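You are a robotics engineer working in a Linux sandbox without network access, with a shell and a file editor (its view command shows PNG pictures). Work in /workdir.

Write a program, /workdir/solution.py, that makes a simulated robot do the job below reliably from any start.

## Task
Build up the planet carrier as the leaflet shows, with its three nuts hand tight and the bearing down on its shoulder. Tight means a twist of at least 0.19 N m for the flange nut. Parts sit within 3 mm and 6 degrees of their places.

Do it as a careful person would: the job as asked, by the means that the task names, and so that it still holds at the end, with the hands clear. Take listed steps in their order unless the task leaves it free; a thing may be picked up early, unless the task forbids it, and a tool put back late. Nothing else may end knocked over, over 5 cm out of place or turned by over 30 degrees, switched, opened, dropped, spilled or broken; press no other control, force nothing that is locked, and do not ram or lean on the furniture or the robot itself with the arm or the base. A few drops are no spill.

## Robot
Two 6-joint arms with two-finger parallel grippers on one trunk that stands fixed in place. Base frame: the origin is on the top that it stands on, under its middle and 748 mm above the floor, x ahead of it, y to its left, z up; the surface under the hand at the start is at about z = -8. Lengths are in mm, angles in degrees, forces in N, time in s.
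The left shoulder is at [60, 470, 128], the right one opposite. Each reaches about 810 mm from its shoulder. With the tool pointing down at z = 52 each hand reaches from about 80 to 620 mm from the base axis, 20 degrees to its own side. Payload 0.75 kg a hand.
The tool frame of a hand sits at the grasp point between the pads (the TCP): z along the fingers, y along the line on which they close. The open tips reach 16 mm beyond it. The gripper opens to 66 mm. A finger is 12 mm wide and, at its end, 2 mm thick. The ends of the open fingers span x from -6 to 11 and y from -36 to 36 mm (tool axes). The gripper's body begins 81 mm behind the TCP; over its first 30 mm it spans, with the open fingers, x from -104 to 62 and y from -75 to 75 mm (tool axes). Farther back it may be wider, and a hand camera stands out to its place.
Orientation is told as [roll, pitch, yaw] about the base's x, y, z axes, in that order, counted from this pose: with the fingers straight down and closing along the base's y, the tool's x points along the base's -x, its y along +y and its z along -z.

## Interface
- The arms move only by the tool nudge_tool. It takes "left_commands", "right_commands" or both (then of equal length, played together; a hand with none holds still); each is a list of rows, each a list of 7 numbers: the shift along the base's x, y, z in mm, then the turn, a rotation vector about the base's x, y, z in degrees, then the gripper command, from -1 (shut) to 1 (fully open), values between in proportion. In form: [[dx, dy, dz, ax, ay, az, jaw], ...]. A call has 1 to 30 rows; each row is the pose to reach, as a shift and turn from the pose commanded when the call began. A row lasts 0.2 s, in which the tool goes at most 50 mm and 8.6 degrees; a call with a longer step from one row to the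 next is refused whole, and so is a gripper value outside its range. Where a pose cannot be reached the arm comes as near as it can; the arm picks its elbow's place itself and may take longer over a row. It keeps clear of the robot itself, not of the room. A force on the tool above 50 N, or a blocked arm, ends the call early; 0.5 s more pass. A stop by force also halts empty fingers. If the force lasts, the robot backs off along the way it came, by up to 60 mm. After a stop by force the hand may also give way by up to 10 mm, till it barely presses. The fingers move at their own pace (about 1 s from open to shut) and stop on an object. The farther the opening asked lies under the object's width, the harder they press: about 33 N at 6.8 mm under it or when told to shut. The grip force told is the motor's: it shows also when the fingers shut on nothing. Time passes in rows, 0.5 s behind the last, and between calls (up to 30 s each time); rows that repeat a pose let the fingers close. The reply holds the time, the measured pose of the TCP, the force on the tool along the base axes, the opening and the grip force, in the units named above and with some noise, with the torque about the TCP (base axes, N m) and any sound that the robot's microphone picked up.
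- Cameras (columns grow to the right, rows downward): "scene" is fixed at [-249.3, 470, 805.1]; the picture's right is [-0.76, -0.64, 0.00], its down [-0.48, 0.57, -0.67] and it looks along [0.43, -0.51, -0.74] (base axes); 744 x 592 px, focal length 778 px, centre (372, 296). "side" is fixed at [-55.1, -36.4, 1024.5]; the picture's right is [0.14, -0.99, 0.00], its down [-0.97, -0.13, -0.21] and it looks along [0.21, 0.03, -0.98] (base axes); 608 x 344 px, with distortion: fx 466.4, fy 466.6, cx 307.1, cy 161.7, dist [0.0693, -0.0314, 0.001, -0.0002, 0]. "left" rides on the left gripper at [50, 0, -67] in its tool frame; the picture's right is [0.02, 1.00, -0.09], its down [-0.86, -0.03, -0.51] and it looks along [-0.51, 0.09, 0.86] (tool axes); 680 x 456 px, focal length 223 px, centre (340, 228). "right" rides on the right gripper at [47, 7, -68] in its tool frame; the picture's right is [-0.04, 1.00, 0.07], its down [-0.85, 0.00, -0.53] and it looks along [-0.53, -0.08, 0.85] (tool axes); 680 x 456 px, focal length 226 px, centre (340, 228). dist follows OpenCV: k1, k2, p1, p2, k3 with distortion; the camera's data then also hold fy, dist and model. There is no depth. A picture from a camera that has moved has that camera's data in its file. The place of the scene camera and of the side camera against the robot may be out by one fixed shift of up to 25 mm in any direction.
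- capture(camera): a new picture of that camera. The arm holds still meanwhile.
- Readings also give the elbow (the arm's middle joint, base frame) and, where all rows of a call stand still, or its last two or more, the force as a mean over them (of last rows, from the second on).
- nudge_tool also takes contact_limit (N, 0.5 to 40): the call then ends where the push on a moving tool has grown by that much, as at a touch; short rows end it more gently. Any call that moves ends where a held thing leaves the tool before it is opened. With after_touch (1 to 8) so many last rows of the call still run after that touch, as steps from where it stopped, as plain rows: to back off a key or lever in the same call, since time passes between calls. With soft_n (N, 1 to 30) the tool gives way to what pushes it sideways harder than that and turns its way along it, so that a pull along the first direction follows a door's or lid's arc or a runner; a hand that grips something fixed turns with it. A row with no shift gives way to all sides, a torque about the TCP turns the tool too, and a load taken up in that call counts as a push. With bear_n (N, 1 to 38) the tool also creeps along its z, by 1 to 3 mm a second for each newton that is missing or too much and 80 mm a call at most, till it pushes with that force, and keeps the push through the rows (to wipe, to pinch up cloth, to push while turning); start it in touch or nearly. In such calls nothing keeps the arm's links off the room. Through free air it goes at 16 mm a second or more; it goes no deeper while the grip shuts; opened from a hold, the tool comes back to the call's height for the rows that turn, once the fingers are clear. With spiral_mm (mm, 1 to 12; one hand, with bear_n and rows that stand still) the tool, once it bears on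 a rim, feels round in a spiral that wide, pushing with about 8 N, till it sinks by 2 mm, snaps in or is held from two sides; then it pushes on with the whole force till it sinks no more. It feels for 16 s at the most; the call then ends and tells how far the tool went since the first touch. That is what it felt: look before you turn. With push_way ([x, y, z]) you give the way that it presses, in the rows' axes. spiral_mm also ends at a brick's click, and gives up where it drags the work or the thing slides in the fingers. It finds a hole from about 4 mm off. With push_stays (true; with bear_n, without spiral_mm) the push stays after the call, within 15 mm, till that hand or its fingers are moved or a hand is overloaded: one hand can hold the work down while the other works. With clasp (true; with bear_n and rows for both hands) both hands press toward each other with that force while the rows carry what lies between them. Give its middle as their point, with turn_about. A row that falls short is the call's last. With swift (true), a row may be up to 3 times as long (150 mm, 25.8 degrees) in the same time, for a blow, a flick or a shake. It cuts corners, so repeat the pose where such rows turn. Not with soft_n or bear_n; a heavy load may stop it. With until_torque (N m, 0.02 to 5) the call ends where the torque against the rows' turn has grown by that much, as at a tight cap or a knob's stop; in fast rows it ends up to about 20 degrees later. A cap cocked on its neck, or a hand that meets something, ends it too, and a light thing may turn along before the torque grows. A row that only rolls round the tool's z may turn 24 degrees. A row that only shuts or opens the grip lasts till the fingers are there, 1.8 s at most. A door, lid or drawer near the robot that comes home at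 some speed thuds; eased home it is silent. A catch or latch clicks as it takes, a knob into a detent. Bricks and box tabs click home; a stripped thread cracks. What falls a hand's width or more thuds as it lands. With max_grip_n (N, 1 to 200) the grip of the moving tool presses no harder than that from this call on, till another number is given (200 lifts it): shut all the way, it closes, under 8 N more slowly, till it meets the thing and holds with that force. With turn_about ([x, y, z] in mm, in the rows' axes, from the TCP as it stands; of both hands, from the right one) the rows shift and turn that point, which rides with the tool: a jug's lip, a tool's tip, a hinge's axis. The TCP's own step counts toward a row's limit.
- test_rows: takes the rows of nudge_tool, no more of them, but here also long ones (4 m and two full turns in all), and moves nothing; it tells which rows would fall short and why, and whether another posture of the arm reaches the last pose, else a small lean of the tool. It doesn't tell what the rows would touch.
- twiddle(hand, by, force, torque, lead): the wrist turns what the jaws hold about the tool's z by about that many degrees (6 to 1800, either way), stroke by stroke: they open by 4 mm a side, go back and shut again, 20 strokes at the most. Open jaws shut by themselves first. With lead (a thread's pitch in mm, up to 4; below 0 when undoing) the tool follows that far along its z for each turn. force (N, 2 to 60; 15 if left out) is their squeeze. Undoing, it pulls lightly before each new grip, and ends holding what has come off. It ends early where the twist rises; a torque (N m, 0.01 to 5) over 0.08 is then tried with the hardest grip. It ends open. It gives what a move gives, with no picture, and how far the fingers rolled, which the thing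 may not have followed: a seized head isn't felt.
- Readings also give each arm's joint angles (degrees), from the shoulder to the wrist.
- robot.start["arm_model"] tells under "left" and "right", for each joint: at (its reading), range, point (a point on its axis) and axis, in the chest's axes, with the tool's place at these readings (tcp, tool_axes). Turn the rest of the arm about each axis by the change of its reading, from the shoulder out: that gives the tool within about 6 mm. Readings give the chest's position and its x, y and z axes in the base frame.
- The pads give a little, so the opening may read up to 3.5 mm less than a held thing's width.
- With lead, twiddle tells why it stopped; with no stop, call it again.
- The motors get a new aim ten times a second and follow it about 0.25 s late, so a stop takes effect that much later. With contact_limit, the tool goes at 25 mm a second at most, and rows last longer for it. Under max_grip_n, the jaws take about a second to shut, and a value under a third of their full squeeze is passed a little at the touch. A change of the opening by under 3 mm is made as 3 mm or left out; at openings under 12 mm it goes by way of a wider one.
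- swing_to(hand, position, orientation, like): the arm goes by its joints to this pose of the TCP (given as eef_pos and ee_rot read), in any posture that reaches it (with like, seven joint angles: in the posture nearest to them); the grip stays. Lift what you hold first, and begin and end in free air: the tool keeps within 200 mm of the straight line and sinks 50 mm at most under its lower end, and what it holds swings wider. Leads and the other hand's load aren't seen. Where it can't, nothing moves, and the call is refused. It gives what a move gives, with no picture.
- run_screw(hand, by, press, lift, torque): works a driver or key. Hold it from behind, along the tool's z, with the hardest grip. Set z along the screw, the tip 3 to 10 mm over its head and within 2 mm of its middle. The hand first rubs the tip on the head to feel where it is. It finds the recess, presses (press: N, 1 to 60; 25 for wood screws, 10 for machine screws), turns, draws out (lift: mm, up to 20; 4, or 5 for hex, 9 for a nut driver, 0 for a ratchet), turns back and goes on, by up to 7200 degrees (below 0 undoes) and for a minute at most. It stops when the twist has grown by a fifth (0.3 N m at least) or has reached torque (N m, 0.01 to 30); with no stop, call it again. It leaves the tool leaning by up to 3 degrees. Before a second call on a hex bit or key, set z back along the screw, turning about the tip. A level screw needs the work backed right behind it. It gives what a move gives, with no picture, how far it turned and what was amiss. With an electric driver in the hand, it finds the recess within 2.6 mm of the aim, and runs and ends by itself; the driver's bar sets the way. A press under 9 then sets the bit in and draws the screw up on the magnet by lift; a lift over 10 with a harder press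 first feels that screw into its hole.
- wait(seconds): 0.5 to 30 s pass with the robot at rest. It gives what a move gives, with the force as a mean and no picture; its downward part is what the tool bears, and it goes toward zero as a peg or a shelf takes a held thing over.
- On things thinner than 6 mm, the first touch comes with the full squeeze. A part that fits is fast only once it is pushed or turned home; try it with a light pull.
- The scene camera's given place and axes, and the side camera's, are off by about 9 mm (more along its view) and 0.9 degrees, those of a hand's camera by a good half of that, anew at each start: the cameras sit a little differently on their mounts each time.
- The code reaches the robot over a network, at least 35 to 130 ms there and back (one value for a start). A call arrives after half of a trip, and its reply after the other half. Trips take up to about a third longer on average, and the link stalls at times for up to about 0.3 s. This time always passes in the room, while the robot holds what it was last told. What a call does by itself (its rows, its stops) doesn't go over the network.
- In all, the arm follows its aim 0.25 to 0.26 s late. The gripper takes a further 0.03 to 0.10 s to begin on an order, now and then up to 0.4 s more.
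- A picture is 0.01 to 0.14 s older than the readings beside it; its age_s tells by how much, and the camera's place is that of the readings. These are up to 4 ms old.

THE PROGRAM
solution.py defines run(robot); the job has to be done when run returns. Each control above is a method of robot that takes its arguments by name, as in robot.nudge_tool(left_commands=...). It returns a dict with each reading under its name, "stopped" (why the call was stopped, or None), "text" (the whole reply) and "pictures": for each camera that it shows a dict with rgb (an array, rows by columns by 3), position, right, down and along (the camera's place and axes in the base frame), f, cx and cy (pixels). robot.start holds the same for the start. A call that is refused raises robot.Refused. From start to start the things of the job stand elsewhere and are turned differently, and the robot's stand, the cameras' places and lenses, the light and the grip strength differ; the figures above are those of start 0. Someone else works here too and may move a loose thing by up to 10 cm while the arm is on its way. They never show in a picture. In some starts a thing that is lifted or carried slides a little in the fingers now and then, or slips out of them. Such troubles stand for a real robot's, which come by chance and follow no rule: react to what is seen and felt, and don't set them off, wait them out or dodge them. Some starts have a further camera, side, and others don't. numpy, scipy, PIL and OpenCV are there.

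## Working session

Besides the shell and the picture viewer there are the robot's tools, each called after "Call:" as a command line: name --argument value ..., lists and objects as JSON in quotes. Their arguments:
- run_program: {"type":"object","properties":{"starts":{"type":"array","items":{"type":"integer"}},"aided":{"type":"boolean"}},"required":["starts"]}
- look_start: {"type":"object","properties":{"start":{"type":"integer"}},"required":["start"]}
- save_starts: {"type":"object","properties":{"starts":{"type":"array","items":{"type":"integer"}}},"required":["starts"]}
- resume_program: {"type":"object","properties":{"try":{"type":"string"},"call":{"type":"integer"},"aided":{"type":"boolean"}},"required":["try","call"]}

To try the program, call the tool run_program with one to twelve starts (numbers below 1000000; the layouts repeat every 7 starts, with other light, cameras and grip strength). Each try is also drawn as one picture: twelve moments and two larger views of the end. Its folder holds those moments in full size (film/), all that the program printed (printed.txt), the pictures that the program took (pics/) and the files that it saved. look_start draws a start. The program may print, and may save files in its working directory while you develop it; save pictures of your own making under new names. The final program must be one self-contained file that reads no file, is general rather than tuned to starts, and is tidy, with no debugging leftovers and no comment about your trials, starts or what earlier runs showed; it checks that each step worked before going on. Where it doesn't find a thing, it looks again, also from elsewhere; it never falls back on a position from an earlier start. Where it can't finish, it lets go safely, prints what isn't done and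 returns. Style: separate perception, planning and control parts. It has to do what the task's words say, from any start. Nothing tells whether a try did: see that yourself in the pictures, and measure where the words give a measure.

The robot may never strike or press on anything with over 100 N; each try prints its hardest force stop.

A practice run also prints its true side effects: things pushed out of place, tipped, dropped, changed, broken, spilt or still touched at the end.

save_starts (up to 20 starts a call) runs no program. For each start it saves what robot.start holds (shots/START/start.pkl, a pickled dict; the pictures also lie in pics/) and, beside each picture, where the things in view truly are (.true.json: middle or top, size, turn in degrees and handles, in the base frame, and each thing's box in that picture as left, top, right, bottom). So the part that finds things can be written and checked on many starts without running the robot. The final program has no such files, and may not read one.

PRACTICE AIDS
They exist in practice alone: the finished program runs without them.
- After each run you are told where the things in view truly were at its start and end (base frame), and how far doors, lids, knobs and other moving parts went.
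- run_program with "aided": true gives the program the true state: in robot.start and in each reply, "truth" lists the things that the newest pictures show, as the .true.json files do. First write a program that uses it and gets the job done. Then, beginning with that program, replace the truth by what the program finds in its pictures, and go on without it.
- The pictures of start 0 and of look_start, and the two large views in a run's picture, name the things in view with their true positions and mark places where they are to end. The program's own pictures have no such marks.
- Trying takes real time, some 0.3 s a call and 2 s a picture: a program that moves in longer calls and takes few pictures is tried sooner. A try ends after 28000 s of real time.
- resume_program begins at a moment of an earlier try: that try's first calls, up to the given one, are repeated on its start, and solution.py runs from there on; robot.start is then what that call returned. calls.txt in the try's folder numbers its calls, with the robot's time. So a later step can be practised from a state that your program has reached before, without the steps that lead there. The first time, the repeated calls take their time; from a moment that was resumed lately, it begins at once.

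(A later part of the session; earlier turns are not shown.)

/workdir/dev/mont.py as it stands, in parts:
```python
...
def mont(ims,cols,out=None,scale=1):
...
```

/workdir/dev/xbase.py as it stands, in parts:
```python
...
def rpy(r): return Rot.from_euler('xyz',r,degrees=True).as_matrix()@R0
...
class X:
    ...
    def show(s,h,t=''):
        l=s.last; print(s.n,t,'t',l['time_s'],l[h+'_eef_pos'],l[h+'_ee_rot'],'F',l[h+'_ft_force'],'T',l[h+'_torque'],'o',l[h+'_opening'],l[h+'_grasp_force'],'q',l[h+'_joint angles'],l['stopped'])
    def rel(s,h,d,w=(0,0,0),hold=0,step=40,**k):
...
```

Call:
run_program --starts '[0,3,4,12]' --aided true

```text
start 0: the program ran to its end; ended at 195 s after 172 calls; force stops 0; side effects: none; picture: runs/004_start0/film.png
truly, at the start (base frame, mm): planet pin middle [13.0, 131.0, 15.0], turned -48.0 degrees; flanged bush middle [65.0, 132.0, 6.0], turned -73.0 degrees; planet gear middle [268.0, 180.0, 4.0], turned -90.0 degrees; planet pin middle [25.0, 200.0, 15.0], turned -117.0 degrees; flanged bush middle [164.0, 147.0, 6.0], turned -113.0 degrees; planet gear middle [240.0, 276.0, 4.0], turned -117.0 degrees; planet pin middle [83.0, 243.0, 15.0], turned -98.0 degrees; flanged bush middle [142.0, 235.0, 6.0], turned -108.0 degrees; planet gear middle [272.0, 342.0, 4.0], turned -28.0 degrees; carrier cover middle [206.0, -212.0, 13.0], turned -66.0 degrees; blue-sealed bearing middle [185.0, -370.0, -1.0], turned -119.0 degrees; flange nut middle [17.0, -185.0, -1.0], turned -105.0 degrees; flange nut middle [71.0, -242.0, -1.0], turned -97.0 degrees; flange nut middle [68.0, -292.0, -1.0], turned -85.0 degrees; leaflet middle [485.0, 49.0, 129.0], turned -82.0 degrees; planet carrier middle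 [183.0, -40.0, 25.0], turned -130.0 degrees
truly, at the end (base frame, mm): planet pin middle [13.0, 131.0, 15.0], turned -48.0 degrees; flanged bush middle [65.0, 132.0, 6.0], turned -73.0 degrees; planet gear middle [268.0, 180.0, 4.0], turned -90.0 degrees; planet pin middle [25.0, 200.0, 15.0], turned -117.0 degrees; flanged bush middle [164.0, 147.0, 6.0], turned -113.0 degrees; planet gear middle [240.0, 276.0, 4.0], turned -117.0 degrees; planet pin middle [83.0, 243.0, 15.0], turned -98.0 degrees; flanged bush middle [142.0, 235.0, 6.0], turned -108.0 degrees; planet gear middle [272.0, 342.0, 4.0], turned -28.0 degrees; carrier cover middle [167.0, -195.0, 13.0], turned -65.0 degrees; blue-sealed bearing middle [185.0, -370.0, -1.0], turned -119.0 degrees; flange nut middle [17.0, -185.0, -1.0], turned -105.0 degrees; flange nut middle [71.0, -242.0, -1.0], turned -97.0 degrees; flange nut middle [68.0, -292.0, -1.0], turned -85.0 degrees; planet carrier middle [183.0, -40.0, 25.0], turned -130.0 degrees; leaflet middle [485.0, 49.0, 129.0], turned -82.0 degrees
 85. ] t 154.5 [203.0, -203.6, 84.3] [0.4, -0.6, 119.6] F [1.2, 0.8, 0.9] T [-0.05, 0.05, -0.1] o 65.9 0.1 q [61.4, -3.5, 0.0, 122.9, 0.7, 60.7, -58.6] None
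143 go [ 217.9 -210.3  130. ] t 159.3 [216.1, -208.8, 137.3] [-2.4, 0.0, 9.4] F [-2.6, -0.9, 0.2] T [0.01, 0.01, 0.07] o 65.9 0.1 q [60.2, -6.3, 0.0, 114.9, -1.6, 73.3, 51.2] None
145 go [ 213.9 -203.    85. ] t 161.1 [216.4, -200.9, 88.8] [0.8, -0.3, 47.8] F [-0.7, 0.6, 1.3] T [-0.07, -0.05, -0.04] o 65.9 0.0 q [59.4, -2.7, 0.0, 120.9, 0.9, 61.4, 11.1] None
147 go [ 198.8 -202.4   85. ] t 163.8 [200.7, -203.0, 80.2] [1.1, 0.0, 126.1] F [1.7, 3.0, -0.2] T [-0.07, 0.01, -0.05] o 65.9 0.1 q [61.9, -2.6, 0.0, 122.7, 0.5, 60.9, -64.5] None
150 go [ 195.3 -376.1  130. ] t 169.6 [196.5, -370.6, 140.5] [-2.2, -0.3, -29.5] F [1.4, 2.2, 1.1] T [-0.01, -0.03, 0.06] o 65.9 0.0 q [37.4, -33.6, 0.0, 137.2, -1.1, 78.2, 67.1] None
152 go [ 195.3 -363.9   45. ] t 172.0 [193.5, -366.0, 47.0] [0.5, 0.0, 30.0] F [-0.5, 0.5, 1.7] T [-0.04, 0.01, 0.01] o 65.9 0.1 q [37.4, -24.8, 0.0, 151.3, 0.6, 53.4, 7.0] None
154 go [ 181.2 -358.6   45. ] t 174.3 [185.6, -361.3, 43.3] [0.6, -0.1, 87.8] F [1.8, 1.1, 1.3] T [-0.01, 0.02, -0.06] o 65.9 0.0 q [40.3, -24.7, 0.0, 152.1, 0.6, 52.9, -47.9] None
157 go [  81.6 -236.4  130. ] t 177.7 [87.0, -237.6, 131.7] [-1.7, -0.2, 28.1] F [-0.3, -2.3, -0.9] T [0.04, 0.0, 0.02] o 65.9 0.0 q [84.3, -19.6, 0.0, 129.0, -1.1, 72.0, 56.5] None
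159 go [  68.7 -230.2   45. ] t 180.5 [69.3, -225.8, 50.9] [0.7, -0.1, 100.4] F [0.6, 1.9, 2.1] T [-0.01, -0.04, -0.02] o 65.9 0.0 q [87.2, -9.9, 0.0, 137.5, 0.9, 52.5, -13.7] None
161 go [  61.6 -234.5   45. ] t 182.5 [61.5, -234.3, 42.3] [0.7, 0.2, 141.4] F [-0.2, 1.3, -0.2] T [-0.05, 0.0, -0.06] o 65.9 0.1 q [89.4, -9.8, 0.0, 139.6, 0.3, 51.0, -52.3] None
164 go [  75.8 -282.9  130. ] t 186.7 [75.6, -278.6, 133.8] [-1.6, -0.6, 50.5] F [-0.2, 2.9, 1.0] T [0.05, 0.01, 0.04] o 65.9 0.0 q [87.0, -29.1, 0.0, 135.7, -1.6, 73.9, 36.9] None
166 go [  67.4 -280.    45. ] t 188.6 [68.4, -280.2, 48.8] [0.4, 0.0, 91.6] F [0.0, 0.1, 1.7] T [-0.03, -0.04, -0.05] o 65.9 0.0 q [87.0, -20.4, 0.0, 147.6, 0.5, 52.9, -5.0] None
168 go [  60.  -283.1   45. ] t 190.6 [61.3, -283.8, 42.8] [0.1, -0.1, 131.7] F [-0.4, 1.3, 0.5] T [-0.09, 0.0, 0.01] o 65.9 0.1 q [89.5, -20.2, 0.0, 148.9, 0.1, 51.4, -42.3] None
171 go [ 200 -250  200] t 194.4 [194.4, -247.3, 201.0] [-0.7, -0.3, 56.4] F [-0.8, -2.4, -1.7] T [0.0, 0.01, 0.1] o 65.9 0.0 q [59.5, -18.6, 0.0, 114.5, -0.7, 83.9, 3.1] None

start 3: the program ran to its end; ended at 193 s after 172 calls; force stops 0; side effects: none; picture: runs/004_start3/film.png
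truly, at the start (base frame, mm): planet pin middle [206.0, 202.0, 16.0], turned -106.0 degrees; flanged bush middle [77.0, 130.0, 7.0], turned -111.0 degrees; planet gear middle [242.0, 130.0, 6.0], turned -89.0 degrees; planet pin middle [38.0, 158.0, 16.0], turned -100.0 degrees; flanged bush middle [118.0, 213.0, 7.0], turned -64.0 degrees; planet gear middle [277.0, 230.0, 6.0], turned -96.0 degrees; planet pin middle [87.0, 299.0, 16.0], turned -85.0 degrees; flanged bush middle [315.0, 282.0, 7.0], turned -97.0 degrees; planet gear middle [236.0, 326.0, 6.0], turned -74.0 degrees; carrier cover middle [188.0, -174.0, 14.0], turned -88.0 degrees; blue-sealed bearing middle [209.0, -387.0, 1.0], turned -74.0 degrees; flange nut middle [53.0, -119.0, 2.0], turned -112.0 degrees; flange nut middle [-4.0, -199.0, 2.0], turned -67.0 degrees; flange nut middle [55.0, -308.0, 2.0], turned -83.0 degrees; leaflet middle [462.0, -23.0, 136.0], turned -80.0 degrees; planet carrier middle [201.0, -19.0, 24.0], turned -67.0 degrees
truly, at the end (base frame, mm): planet pin middle [206.0, 202.0, 16.0], turned -106.0 degrees; flanged bush middle [77.0, 130.0, 7.0], turned -111.0 degrees; planet gear middle [242.0, 130.0, 6.0], turned -89.0 degrees; planet pin middle [38.0, 158.0, 16.0], turned -100.0 degrees; flanged bush middle [118.0, 213.0, 7.0], turned -64.0 degrees; planet gear middle [277.0, 230.0, 6.0], turned -96.0 degrees; planet pin middle [87.0, 299.0, 16.0], turned -85.0 degrees; flanged bush middle [315.0, 282.0, 7.0], turned -97.0 degrees; planet gear middle [236.0, 326.0, 6.0], turned -74.0 degrees; carrier cover middle [188.0, -174.0, 14.0], turned -88.0 degrees; blue-sealed bearing middle [209.0, -387.0, 1.0], turned -74.0 degrees; flange nut middle [53.0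, -119.0, 2.0], turned -112.0 degrees; flange nut middle [-4.0, -199.0, 2.0], turned -67.0 degrees; flange nut middle [55.0, -308.0, 2.0], turned -83.0 degrees; planet carrier middle [201.0, -19.0, 24.0], turned -67.0 degrees; leaflet middle [462.0, -23.0, 136.0], turned -80.0 degrees
52.3 [182.4, -164.0, 85.0] [0.5, -0.1, 125.8] F [-0.7, -0.5, 0.8] T [0.05, -0.02, -0.04] o 65.9 0.1 q [68.0, 1.3, 0.0, 116.9, 0.4, 62.2, -58.1] None
143 go [ 199.6 -171.   130. ] t 156.8 [197.5, -171.5, 135.0] [-2.8, -0.3, 15.3] F [-1.0, -3.3, -1.6] T [-0.01, 0.06, 0.0] o 65.9 0.1 q [66.5, -1.7, 0.0, 110.1, -2.0, 73.5, 51.7] None
145 go [ 194.9 -164.2   85. ] t 158.6 [195.6, -159.5, 91.7] [0.8, -0.4, 54.3] F [-1.0, 1.3, 1.5] T [-0.04, -0.03, 0.03] o 65.9 0.0 q [66.0, 1.8, 0.0, 114.9, 0.8, 62.8, 11.3] None
147 go [ 179.8 -165.2   85. ] t 161.3 [182.4, -166.1, 78.2] [0.8, -0.1, 132.1] F [2.0, 2.7, 0.3] T [0.02, 0.06, -0.07] o 65.9 0.1 q [67.8, 1.8, 0.0, 117.7, 0.4, 61.2, -64.6] None
150 go [ 218.2 -394.7  130. ] t 167.4 [220.1, -391.1, 138.8] [-2.1, -0.5, -39.2] F [2.5, 0.5, 1.2] T [0.05, -0.06, 0.02] o 65.9 0.0 q [27.6, -31.4, 0.0, 136.2, -1.3, 77.0, 67.1] None
152 go [ 220.2 -382.6   45. ] t 169.7 [219.8, -384.9, 48.3] [0.0, -0.2, 20.0] F [1.0, 0.3, 1.6] T [-0.03, 0.01, -0.04] o 65.9 0.1 q [28.0, -22.4, 0.0, 149.3, 0.0, 53.0, 8.0] None
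154 go [ 207.1 -375.2   45. ] t 172.5 [208.5, -375.4, 42.0] [0.6, 0.1, 89.5] F [2.4, 1.7, 0.8] T [-0.02, 0.02, -0.04] o 65.9 0.0 q [32.3, -21.9, 0.0, 150.4, 0.2, 52.1, -57.3] None
157 go [   4.7 -190.7  130. ] t 175.6 [12.8, -194.4, 128.8] [-2.2, 0.2, 44.0] F [-0.1, -2.9, -0.6] T [0.0, -0.01, 0.03] o 65.9 0.0 q [100.5, -10.2, 0.0, 120.8, -1.1, 71.4, 56.8] None
159 go [  -9.5 -188.3   45. ] t 178.3 [-11.0, -180.9, 50.6] [0.9, -0.6, 116.3] F [-0.3, 1.0, 2.6] T [-0.01, -0.05, -0.01] o 65.9 0.1 q [103.1, -0.8, 0.0, 127.3, 1.2, 53.2, -14.0] None
161 go [ -15.1 -194.4   45. ] t 180.4 [-16.0, -196.0, 40.5] [1.1, 0.6, 157.7] F [-1.1, 4.3, -1.1] T [-0.05, -0.04, -0.05] o 65.9 0.1 q [105.5, -0.8, 0.0, 129.8, 0.1, 52.3, -52.3] None
164 go [  62.1 -298.3  130. ] t 184.9 [60.7, -289.8, 138.6] [-2.0, -0.4, 54.4] F [-0.9, 3.2, 1.0] T [0.06, 0.02, 0.06] o 65.9 0.1 q [91.7, -31.7, 0.0, 136.5, -1.8, 76.1, 37.8] None
166 go [  53.5 -296.1   45. ] t 186.9 [55.1, -297.1, 45.0] [0.3, -0.6, 96.0] F [0.1, 0.3, 1.2] T [-0.07, -0.02, -0.02] o 65.9 0.0 q [91.3, -24.0, 0.0, 151.2, 0.4, 52.3, -5.1] None
168 go [  46.3 -299.7   45. ] t 188.8 [46.4, -301.3, 44.7] [0.5, 0.3, 136.1] F [0.1, 2.5, -0.7] T [0.04, 0.01, -0.04] o 65.9 0.1 q [94.5, -24.0, 0.0, 151.3, 0.2, 53.2, -41.8] None
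171 go [ 200 -250  200] t 192.7 [196.8, -247.2, 202.1] [-1.1, 0.3, 55.8] F [-2.0, -2.0, -1.9] T [0.01, 0.04, 0.03] o 65.9 0.0 q [59.3, -17.9, 0.0, 113.7, -1.0, 84.7, 3.5] None

start 4: the program ran to its end; ended at 185 s after 172 calls; force stops 0; side effects: none; picture: runs/004_start4/film.png
truly, at the start (base frame, mm): planet pin middle [59.0, 129.0, 11.0], turned -76.0 degrees; flanged bush middle [20.0, 106.0, 3.0], turned -58.0 degrees; planet gear middle [215.0, 135.0, 1.0], turned -67.0 degrees; planet pin middle [66.0, 188.0, 11.0], turned -100.0 degrees; flanged bush middle [166.0, 206.0, 3.0], turned -52.0 degrees; planet gear middle [272.0, 273.0, 1.0], turned -101.0 degrees; planet pin middle [73.0, 260.0, 11.0], turned -92.0 degrees; flanged bush middle [108.0, 300.0, 3.0], turned -80.0 degrees; planet gear middle [180.0, 371.0, 1.0], turned -130.0 degrees; carrier cover middle [207.0, -210.0, 9.0], turned -81.0 degrees; blue-sealed bearing middle [316.0, -318.0, -3.0], turned -51.0 degrees; flange nut middle [132.0, -88.0, -3.0], turned -97.0 degrees; flange nut middle [21.0, -229.0, -3.0], turned -48.0 degrees; flange nut middle [56.0, -206.0, -3.0], turned -44.0 degrees; leaflet middle [457.0, 44.0, 132.0], turned -98.0 degrees; planet carrier middle [223.0, -6.0, 20.0], turned -132.0 degrees
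truly, at the end (base frame, mm): planet pin middle [59.0, 129.0, 11.0], turned -76.0 degrees; flanged bush middle [20.0, 106.0, 3.0], turned -58.0 degrees; planet gear middle [215.0, 135.0, 1.0], turned -67.0 degrees; planet pin middle [66.0, 188.0, 11.0], turned -100.0 degrees; flanged bush middle [166.0, 206.0, 3.0], turned -52.0 degrees; planet gear middle [272.0, 273.0, 1.0], turned -101.0 degrees; planet pin middle [73.0, 260.0, 11.0], turned -92.0 degrees; flanged bush middle [108.0, 300.0, 3.0], turned -80.0 degrees; planet gear middle [180.0, 371.0, 1.0], turned -130.0 degrees; carrier cover middle [207.0, -210.0, 9.0], turned -81.0 degrees; blue-sealed bearing middle [316.0, -318.0, -3.0], turned -51.0 degrees; flange nut middle [132.0, -88.0, -3.0], turned -97.0 degrees; flange nut middle [21.0, -229.0, -3.0], turned -48.0 degrees; flange nut middle [56.0, -206.0, -3.0], turned -44.0 degrees; planet carrier middle [223.0, -6.0, 20.0], turned -132.0 degrees; leaflet middle [457.0, 44.0, 132.0], turned -98.0 degrees
. ] t 146.3 [203.1, -200.1, 43.3] [0.5, -0.2, 119.3] F [0.9, -0.1, 2.5] T [-0.06, 0.06, -0.09] o 66.0 0.1 q [61.8, 1.8, 0.0, 125.8, 0.5, 52.8, -57.8] None
143 go [ 218.9 -208.3  130. ] t 150.8 [217.2, -205.0, 131.4] [-3.0, 0.2, 9.5] F [-1.4, -0.6, -2.0] T [0.06, 0.03, 0.03] o 66.0 0.0 q [60.4, -4.8, 0.0, 114.5, -1.8, 72.8, 51.5] None
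145 go [ 214.9 -201.    45. ] t 152.4 [217.4, -198.6, 54.0] [1.3, -0.6, 48.1] F [0.7, 0.6, 1.3] T [-0.03, 0.04, -0.06] o 66.0 0.1 q [59.1, 1.2, 0.0, 124.0, 1.5, 54.0, 10.1] None
147 go [ 199.8 -200.4   45. ] t 155.1 [201.6, -201.1, 43.0] [0.6, -0.6, 125.9] F [0.5, -0.2, 2.2] T [-0.03, 0.05, -0.07] o 66.0 0.1 q [61.7, 1.6, 0.0, 126.1, 1.0, 52.6, -64.9] None
150 go [ 325.4 -325.5  130. ] t 160.8 [323.4, -318.5, 136.2] [-2.8, -0.1, -37.6] F [-4.0, -1.9, -1.1] T [0.05, -0.03, 0.02] o 66.0 0.1 q [30.6, -5.8, 0.0, 114.7, -1.2, 73.8, 68.6] None
152 go [ 327.1 -313.3   45. ] t 163.1 [330.7, -312.2, 49.5] [1.0, -0.3, 22.0] F [-0.3, 1.0, 1.4] T [-0.06, 0.04, -0.03] o 66.0 0.0 q [29.6, 1.9, 0.0, 124.2, 1.1, 53.5, 6.9] None
154 go [ 313.8 -306.2   45. ] t 165.7 [314.3, -309.8, 39.7] [1.4, 0.3, 99.8] F [2.9, 1.6, -0.6] T [-0.03, 0.0, -0.01] o 66.0 0.0 q [32.1, 2.1, 0.0, 126.3, 0.3, 53.1, -67.9] None
157 go [  30.2 -221.3  130. ] t 168.9 [37.7, -222.7, 133.6] [-2.1, -0.1, 40.6] F [0.9, -2.6, -0.6] T [0.07, -0.01, 0.03] o 66.0 0.0 q [96.1, -16.6, 0.0, 126.0, -1.3, 72.4, 55.9] None
159 go [  16.3 -218.    45. ] t 171.5 [14.7, -214.7, 50.8] [0.5, -0.3, 112.1] F [1.0, 0.8, 1.8] T [-0.07, -0.02, -0.03] o 66.0 0.1 q [99.7, -7.3, 0.0, 134.8, 0.6, 52.4, -12.8] None
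161 go [  10.3 -223.6   45. ] t 173.3 [9.6, -224.0, 43.0] [0.9, 0.1, 153.2] F [-0.8, 3.5, -0.1] T [-0.06, 0.01, -0.04] o 66.0 0.1 q [101.2, -7.1, 0.0, 136.5, 0.6, 51.3, -52.4] None
164 go [  63.2 -196.4  130. ] t 177.6 [60.5, -198.4, 133.8] [-2.1, 0.2, 54.6] F [-0.5, -3.2, -1.7] T [0.02, 0.03, 0.07] o 66.0 0.1 q [91.1, -12.4, 0.0, 122.0, -1.6, 71.8, 36.9] None
166 go [  54.7 -194.1   45. ] t 179.4 [56.0, -188.7, 50.1] [0.6, -0.6, 95.1] F [-0.6, 0.5, 1.9] T [-0.07, -0.04, -0.02] o 66.0 0.0 q [90.4, -3.6, 0.0, 130.8, 0.9, 52.3, -5.3] None
168 go [  47.5 -197.6   45. ] t 181.4 [49.5, -198.4, 42.0] [0.8, 0.2, 134.5] F [0.0, 2.6, -0.1] T [-0.03, 0.04, -0.02] o 66.0 0.0 q [91.8, -3.4, 0.0, 132.6, 0.6, 51.6, -43.1] None
171 go [ 200 -250  200] t 185.2 [196.6, -245.0, 201.3] [-1.0, 0.0, 56.0] F [-1.2, -2.9, -2.3] T [0.06, -0.02, 0.04] o 66.0 0.0 q [59.5, -17.8, 0.0, 113.7, -1.0, 84.2, 3.6] None

start 12: the program ran to its end; ended at 199 s after 172 calls; force stops 0; side effects: none; picture: runs/004_start12/film.png
truly, at the start (base frame, mm): planet pin middle [74.0, 164.0, 16.0], turned -116.0 degrees; flanged bush middle [226.0, 139.0, 6.0], turned -114.0 degrees; planet gear middle [300.0, 132.0, 5.0], turned -80.0 degrees; planet pin middle [74.0, 220.0, 16.0], turned -96.0 degrees; flanged bush middle [0.0, 213.0, 6.0], turned -68.0 degrees; planet gear middle [299.0, 252.0, 5.0], turned -86.0 degrees; planet pin middle [177.0, 230.0, 16.0], turned -98.0 degrees; flanged bush middle [74.0, 314.0, 6.0], turned -44.0 degrees; planet gear middle [178.0, 384.0, 5.0], turned -71.0 degrees; carrier cover middle [262.0, -213.0, 14.0], turned -49.0 degrees; blue-sealed bearing middle [319.0, -336.0, 0.0], turned -115.0 degrees; flange nut middle [85.0, -39.0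, 0.0], turned -84.0 degrees; flange nut middle [29.0, -179.0, 0.0], turned -86.0 degrees; flange nut middle [40.0, -224.0, 0.0], turned -92.0 degrees; leaflet middle [492.0, 93.0, 126.0], turned -81.0 degrees; planet carrier middle [213.0, 14.0, 25.0], turned -95.0 degrees
truly, at the end (base frame, mm): planet pin middle [74.0, 164.0, 16.0], turned -116.0 degrees; flanged bush middle [226.0, 139.0, 6.0], turned -114.0 degrees; planet gear middle [300.0, 132.0, 5.0], turned -80.0 degrees; planet pin middle [74.0, 220.0, 16.0], turned -96.0 degrees; flanged bush middle [0.0, 213.0, 6.0], turned -68.0 degrees; planet gear middle [299.0, 252.0, 5.0], turned -86.0 degrees; planet pin middle [177.0, 230.0, 16.0], turned -98.0 degrees; flanged bush middle [74.0, 314.0, 6.0], turned -44.0 degrees; planet gear middle [178.0, 384.0, 5.0], turned -71.0 degrees; carrier cover middle [262.0, -213.0, 14.0], turned -49.0 degrees; blue-sealed bearing middle [319.0, -336.0, 0.0], turned -115.0 degrees; flange nut middle [85.0, -39.0, 0.0], turned -84.0 degrees; flange nut middle [29.0, -179.0, 0.0], turned -86.0 degrees; flange nut middle [40.0, -224.0, 0.0], turned -92.0 degrees; planet carrier middle [213.0, 14.0, 25.0], turned -95.0 degrees; leaflet middle [492.0, 93.0, 126.0], turned -81.0 degrees
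.6 -201.9   85. ] t 157.5 [260.3, -204.3, 83.9] [0.4, 0.0, 111.4] F [0.3, -1.1, 0.8] T [0.04, -0.06, -0.03] o 65.5 0.0 q [52.9, 1.9, 0.0, 116.4, 0.2, 62.1, -58.7] None
143 go [ 274.  -213.1  130. ] t 162.3 [271.4, -211.1, 137.8] [-2.8, -0.3, 0.5] F [-3.0, -3.8, -0.8] T [0.08, -0.05, 0.05] o 65.5 0.0 q [51.9, -0.8, 0.0, 108.5, -2.0, 74.3, 51.9] None
145 go [ 271.2 -205.3   85. ] t 164.1 [273.0, -202.7, 89.1] [0.6, -0.4, 39.5] F [0.1, 0.9, 1.5] T [-0.03, 0.02, -0.06] o 65.5 0.0 q [51.1, 2.6, 0.0, 114.5, 0.5, 62.5, 11.3] None
147 go [ 256.4 -202.4   85. ] t 166.9 [259.7, -205.7, 79.1] [1.3, 0.1, 117.0] F [3.0, 2.7, 0.5] T [0.01, 0.01, -0.07] o 65.5 0.1 q [52.6, 2.7, 0.0, 116.4, 0.5, 62.2, -64.7] None
150 go [ 327.9 -344.   130. ] t 172.7 [327.0, -338.8, 136.9] [-3.0, -0.5, -40.6] F [-0.8, 0.1, -0.4] T [0.0, -0.05, 0.03] o 65.5 0.1 q [27.3, -7.0, 0.0, 115.8, -1.7, 73.8, 68.3] None
152 go [ 330.3 -332.    45. ] t 175.3 [332.3, -332.1, 48.8] [0.9, -0.3, 18.8] F [0.9, 1.6, 2.5] T [-0.02, 0.04, -0.01] o 65.5 0.0 q [26.3, 0.6, 0.0, 125.9, 1.1, 53.1, 6.8] None
154 go [ 317.5 -324.1   45. ] t 178.0 [318.0, -328.3, 41.4] [1.3, 0.2, 96.4] F [3.2, 1.0, 0.3] T [-0.06, 0.01, 0.02] o 65.5 0.1 q [28.5, 0.7, 0.0, 127.6, 0.3, 52.9, -68.1] None
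157 go [  38.6 -171.9  130. ] t 181.4 [45.3, -173.6, 136.0] [-2.5, 0.2, 37.0] F [0.8, -3.4, -1.6] T [0.06, -0.05, 0.05] o 65.5 0.0 q [93.6, -7.3, 0.0, 116.4, -1.2, 73.2, 56.9] None
159 go [  24.9 -167.7   45. ] t 184.3 [23.7, -163.5, 49.5] [0.8, -0.1, 109.2] F [-0.3, 0.9, 1.0] T [-0.07, -0.03, -0.03] o 65.5 0.1 q [96.2, 1.4, 0.0, 124.8, 0.9, 53.9, -13.6] None
161 go [  18.6 -173.1   45. ] t 186.3 [18.5, -173.7, 39.9] [0.9, 0.1, 150.0] F [-0.8, 2.8, -0.8] T [-0.02, 0.04, -0.05] o 65.5 0.0 q [97.7, 1.4, 0.0, 127.1, 0.6, 52.3, -52.8] None
164 go [  46.6 -213.9  130. ] t 190.5 [42.5, -208.7, 136.6] [-1.9, -0.2, 58.2] F [-1.2, 3.2, 0.2] T [0.01, 0.0, 0.02] o 65.5 0.1 q [95.0, -14.7, 0.0, 123.6, -1.7, 72.1, 37.4] None
166 go [  37.9 -212.2   45. ] t 192.5 [39.3, -213.1, 49.4] [0.4, -0.6, 99.1] F [-1.1, 0.9, 0.9] T [-0.04, -0.03, -0.02] o 65.5 0.0 q [94.3, -7.6, 0.0, 135.5, 0.5, 51.6, -5.2] None
168 go [  30.9 -216.2   45. ] t 194.4 [32.6, -215.3, 43.3] [0.2, 0.0, 138.2] F [0.4, 0.4, 1.2] T [-0.03, 0.0, -0.07] o 65.5 0.1 q [96.1, -6.7, 0.0, 135.9, 0.1, 50.9, -42.2] None
171 go [ 200 -250  200] t 198.5 [196.2, -246.1, 201.9] [-1.0, 0.0, 55.7] F [-1.6, -1.8, -1.8] T [0.06, 0.02, 0.06] o 65.5 0.0 q [59.5, -18.0, 0.0, 113.8, -1.0, 84.4, 3.9] None
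```

```bash
cd /workdir && sed -i 's/l=s.last; print(s.n,t,/l=s.last; P(s.n,t,/' dev/xbase.py && sed -i 's/^LOG=\[\]/LOG=[]\ndef P(*a): print(*a,file=open("dbg.txt","a"))/' dev/xbase.py && cat > dev/data.py <<'E'
import pickle,numpy as np,cv2
def views(run):
    L=pickle.load(open(f'/workdir/runs/{run}/log.pkl','rb'));out=[];last=L[0][2]
    for i,(n,k,d) in enumerate(L):
        if 'left_eef_pos' in d: last=d
        for c,p in d['pictures'].items():
            out.append(dict(i=i,cam=c,pic=p,rd=last,tag=d.get('tag'),truth=d.get('truth')))
    return L,out
def proj(p,X):
    d=np.asarray(X,float)-p['position']; z=d@p['along']
    return np.stack([p['cx']+p['f']*(d@p['right'])/z,p['cy']+p['f']*(d@p['down'])/z],-1)
E
cat > tmp/a.py <<'E'
import sys;sys.path.insert(0,'dev')
from data import *;from mont import mont
L,V=views('004_start0')
prev=None
for v in V:
    for t in v['truth'] or []:
        if 'cover' in t['name'] and t['centre']!=prev: prev=t['centre'];print(v['i'],prev,v['rd']['right_eef_pos'],v['rd']['time_s'])
P=[v for v in V if v['tag']=='part']
ims=[cv2.resize(v['pic']['rgb'][70:230,250:410,::-1],None,fx=2.3,fy=2.3,interpolation=cv2.INTER_CUBIC) for k,v in enumerate(P) if k in(1,7,13,25,29,32)]
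C=[v for v in V if v['tag']=='carrier']
L,V=views('004_start4')
P=[v for v in V if v['tag']=='part']
ims+=[cv2.resize(v['pic']['rgb'][70:230,250:410,::-1],None,fx=2.3,fy=2.3,interpolation=cv2.INTER_CUBIC) for k,v in enumerate(P) if k in(1,7,13,19,25,29)]
mont(ims,4,'tmp/a.png')
for r in ('004_start0','004_start3','004_start4','004_start12'):
    L,V=views(r)
    from xbase import rpy
    for h in('left','right'):
      for v in [v for v in V if v['cam']==h][::20]:
        p=v['pic'];R=rpy(v['rd'][h+'_ee_rot']);print(r,h,np.round(R.T@(p['position']-v['rd'][h+'_eef_pos']),1),np.round(R.T@p['along'],3),np.round(R.T@p['right'],3),p['f'],p['rgb'].shape,list(p)[-2:])
E
python3 tmp/a.py
```

```text
0 [206.0, -212.0, 13.0] [345.5, -60.0, 204.0] 0.0
139 [194.0, -207.0, 13.0] [210.8, -202.7, 89.9] 151.9
141 [167.0, -195.0, 13.0] [203.0, -203.6, 84.3] 154.5
004_start0 left [ 49.4   0.8 -67. ] [-0.506  0.085  0.859] [ 0.018  0.996 -0.088] 223.4 (456, 680, 3) ['age_s', 'rgb']
004_start0 left [ 48.9   0.4 -66.6] [-0.506  0.088  0.858] [ 0.019  0.996 -0.091] 223.4 (456, 680, 3) ['age_s', 'rgb']
004_start0 left [ 49.3   0.6 -66.9] [-0.505  0.087  0.859] [ 0.019  0.996 -0.089] 223.4 (456, 680, 3) ['age_s', 'rgb']
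004_start0 right [ 47.1   7.5 -68.9] [-0.526 -0.084  0.846] [-0.044  0.996  0.072] 225.8 (456, 680, 3) ['age_s', 'rgb']
004_start0 right [ 47.1   7.4 -68.5] [-0.524 -0.081  0.848] [-0.043  0.997  0.069] 225.8 (456, 680, 3) ['age_s', 'rgb']
004_start3 left [ 55.3  -1.7 -69.8] [-0.637  0.021  0.771] [0.098 0.994 0.054] 196.7 (456, 680, 3) ['age_s', 'rgb']
004_start3 left [ 55.1  -1.7 -69.8] [-0.636  0.019  0.772] [0.099 0.993 0.057] 196.7 (456, 680, 3) ['age_s', 'rgb']
004_start3 left [ 54.9  -2.1 -69.7] [-0.638  0.021  0.77 ] [0.1   0.993 0.056] 196.7 (456, 680, 3) ['age_s', 'rgb']
004_start3 right [ 48.3   4.1 -65.3] [-0.622 -0.053  0.781] [-0.102  0.995 -0.014] 224.2 (456, 680, 3) ['age_s', 'rgb']
004_start3 right [ 49.    4.2 -65.1] [-0.625 -0.055  0.779] [-0.101  0.995 -0.011] 224.2 (456, 680, 3) ['age_s', 'rgb']
004_start4 left [ 48.6  -6.6 -64.4] [-0.577  0.078  0.813] [ 0.082  0.996 -0.037] 191.5 (456, 680, 3) ['age_s', 'rgb']
004_start4 left [ 48.1  -6.1 -64.7] [-0.574  0.077  0.815] [ 0.083  0.996 -0.035] 191.5 (456, 680, 3) ['age_s', 'rgb']
004_start4 left [ 48.5  -6.6 -64.8] [-0.577  0.078  0.813] [ 0.083  0.996 -0.037] 191.5 (456, 680, 3) ['age_s', 'rgb']
004_start4 right [ 47.    8.8 -69.4] [-0.537  0.001  0.844] [-0.001  1.    -0.002] 195.6 (456, 680, 3) ['age_s', 'rgb']
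004_start4 right [ 47.1   8.9 -69. ] [-0.537 -0.001  0.843] [-0.002  1.     0.   ] 195.6 (456, 680, 3) ['age_s', 'rgb']
004_start12 left [ 53.6  -0.3 -67.4] [-0.632  0.081  0.771] [ 0.087  0.996 -0.033] 215.4 (456, 680, 3) ['age_s', 'rgb']
004_start12 left [ 53.6  -0.1 -67.7] [-0.632  0.079  0.771] [ 0.087  0.996 -0.031] 215.4 (456, 680, 3) ['age_s', 'rgb']
004_start12 left [ 53.9  -0.4 -67.2] [-0.633  0.082  0.77 ] [ 0.092  0.995 -0.031] 215.4 (456, 680, 3) ['age_s', 'rgb']
004_start12 right [ 48.6   9.4 -66.4] [-0.574 -0.06   0.817] [-0.014  0.998  0.064] 195.0 (456, 680, 3) ['age_s', 'rgb']
004_start12 right [ 48.5   9.5 -66.2] [-0.575 -0.061  0.816] [-0.013  0.998  0.065] 195.0 (456, 680, 3) ['age_s', 'rgb']
```

View /workdir/tmp/a.png

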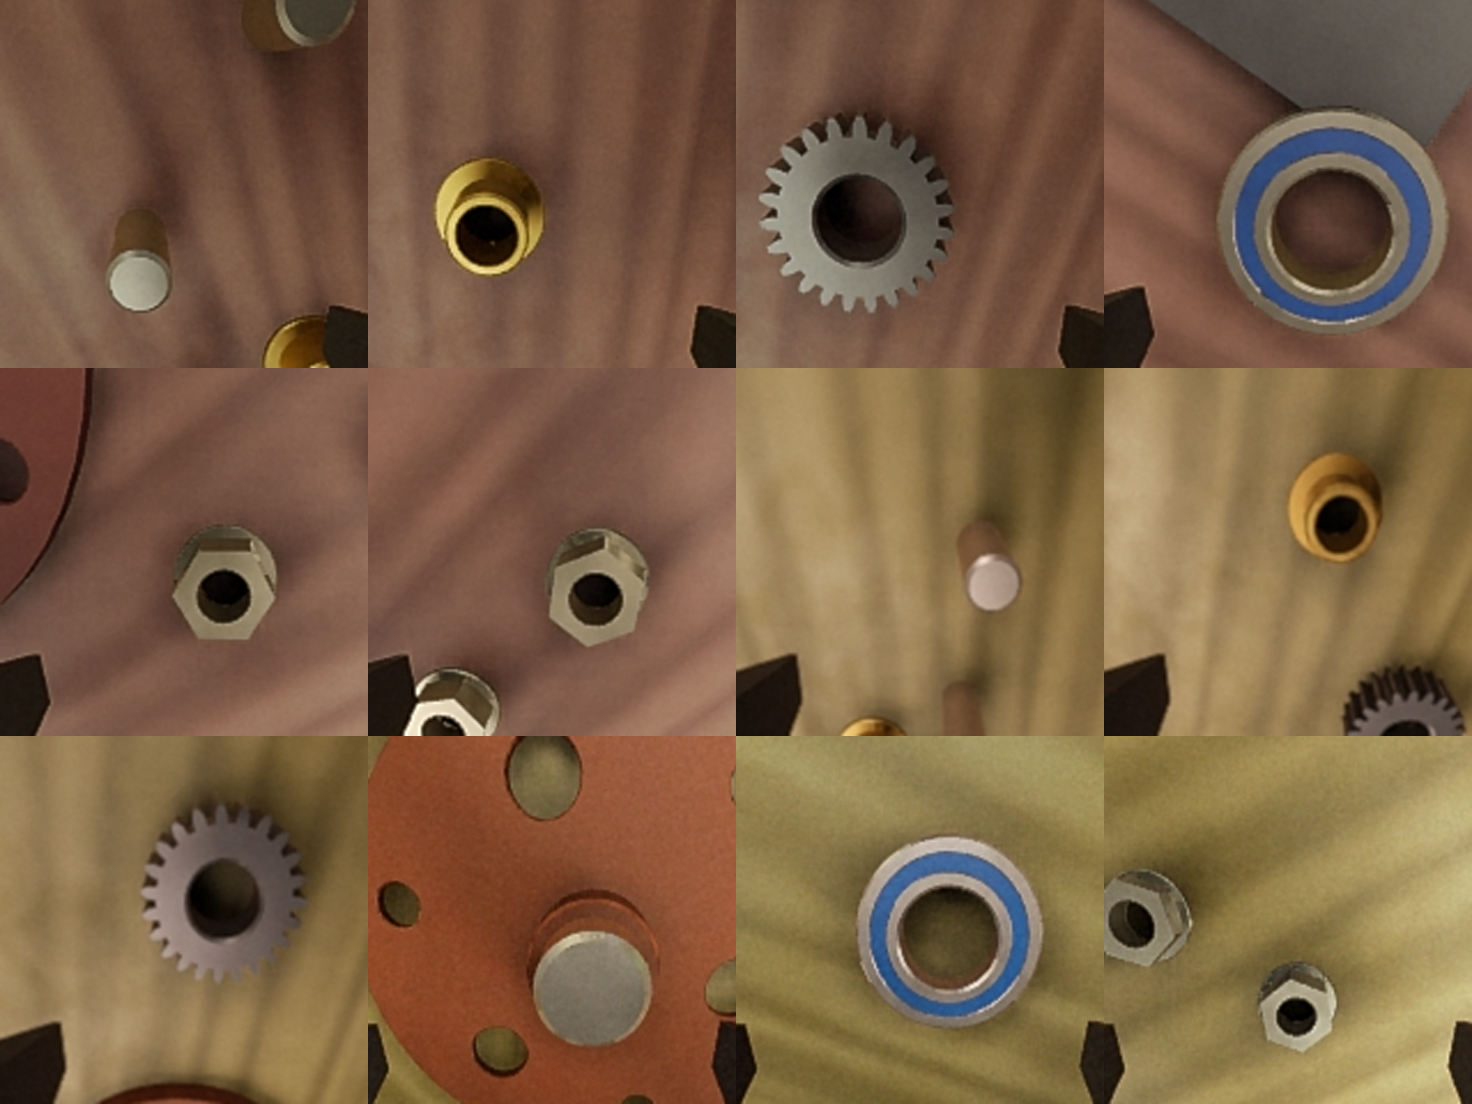

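```bash
cd /workdir && cat > tmp/a.py <<'E'
import sys;sys.path.insert(0,'dev')
from data import *;from mont import mont
ims=[]
a=np.linspace(0,2*np.pi,60)
for r in ('004_start0','004_start3','004_start4','004_start12'):
    L,V=views(r)
    C=[v for v in V if v['tag']=='carrier']
    for v in (C[1],C[2],C[18]):
        im=v['pic']['rgb'][...,::-1].copy()
        t=[t for t in v['truth'] if t['name']=='planet carrier'][0]
        c=t['centre'];s=t['size'][0]/132
        X=np.stack([c[0]+66*s*np.cos(a),c[1]+66*s*np.sin(a),0*a+t['foot_top_z'][0]+14*s],1)
        u=proj(v['pic'],X);m=u.mean(0).astype(int)
        x0=max(0,m[0]-115);y0=max(0,m[1]-100)
        im=cv2.resize(im[y0:y0+200,x0:x0+230],None,fx=1.8,fy=1.8,interpolation=cv2.INTER_CUBIC)
        for q in u: cv2.circle(im,tuple(((q-[x0,y0])*1.8).astype(int).tolist()),1,(0,255,0),-1)
        ims.append(im)
mont(ims[:3]+ims[3:5]+ims[7:9]+ims[10:11],4,'tmp/a.png')
im=cv2.imread('runs/003_start0/pics/086_right.png')[315:456,260:510]
im2=cv2.imread('shots/5/pics/000_scene.png')[230:400,280:480]
mont([cv2.resize(im,None,fx=3,fy=3,interpolation=cv2.INTER_CUBIC),cv2.resize(im2,None,fx=3,fy=3,interpolation=cv2.INTER_CUBIC)],2,'tmp/b.png')
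E
python3 tmp/a.py
```

```text
(no output)
```

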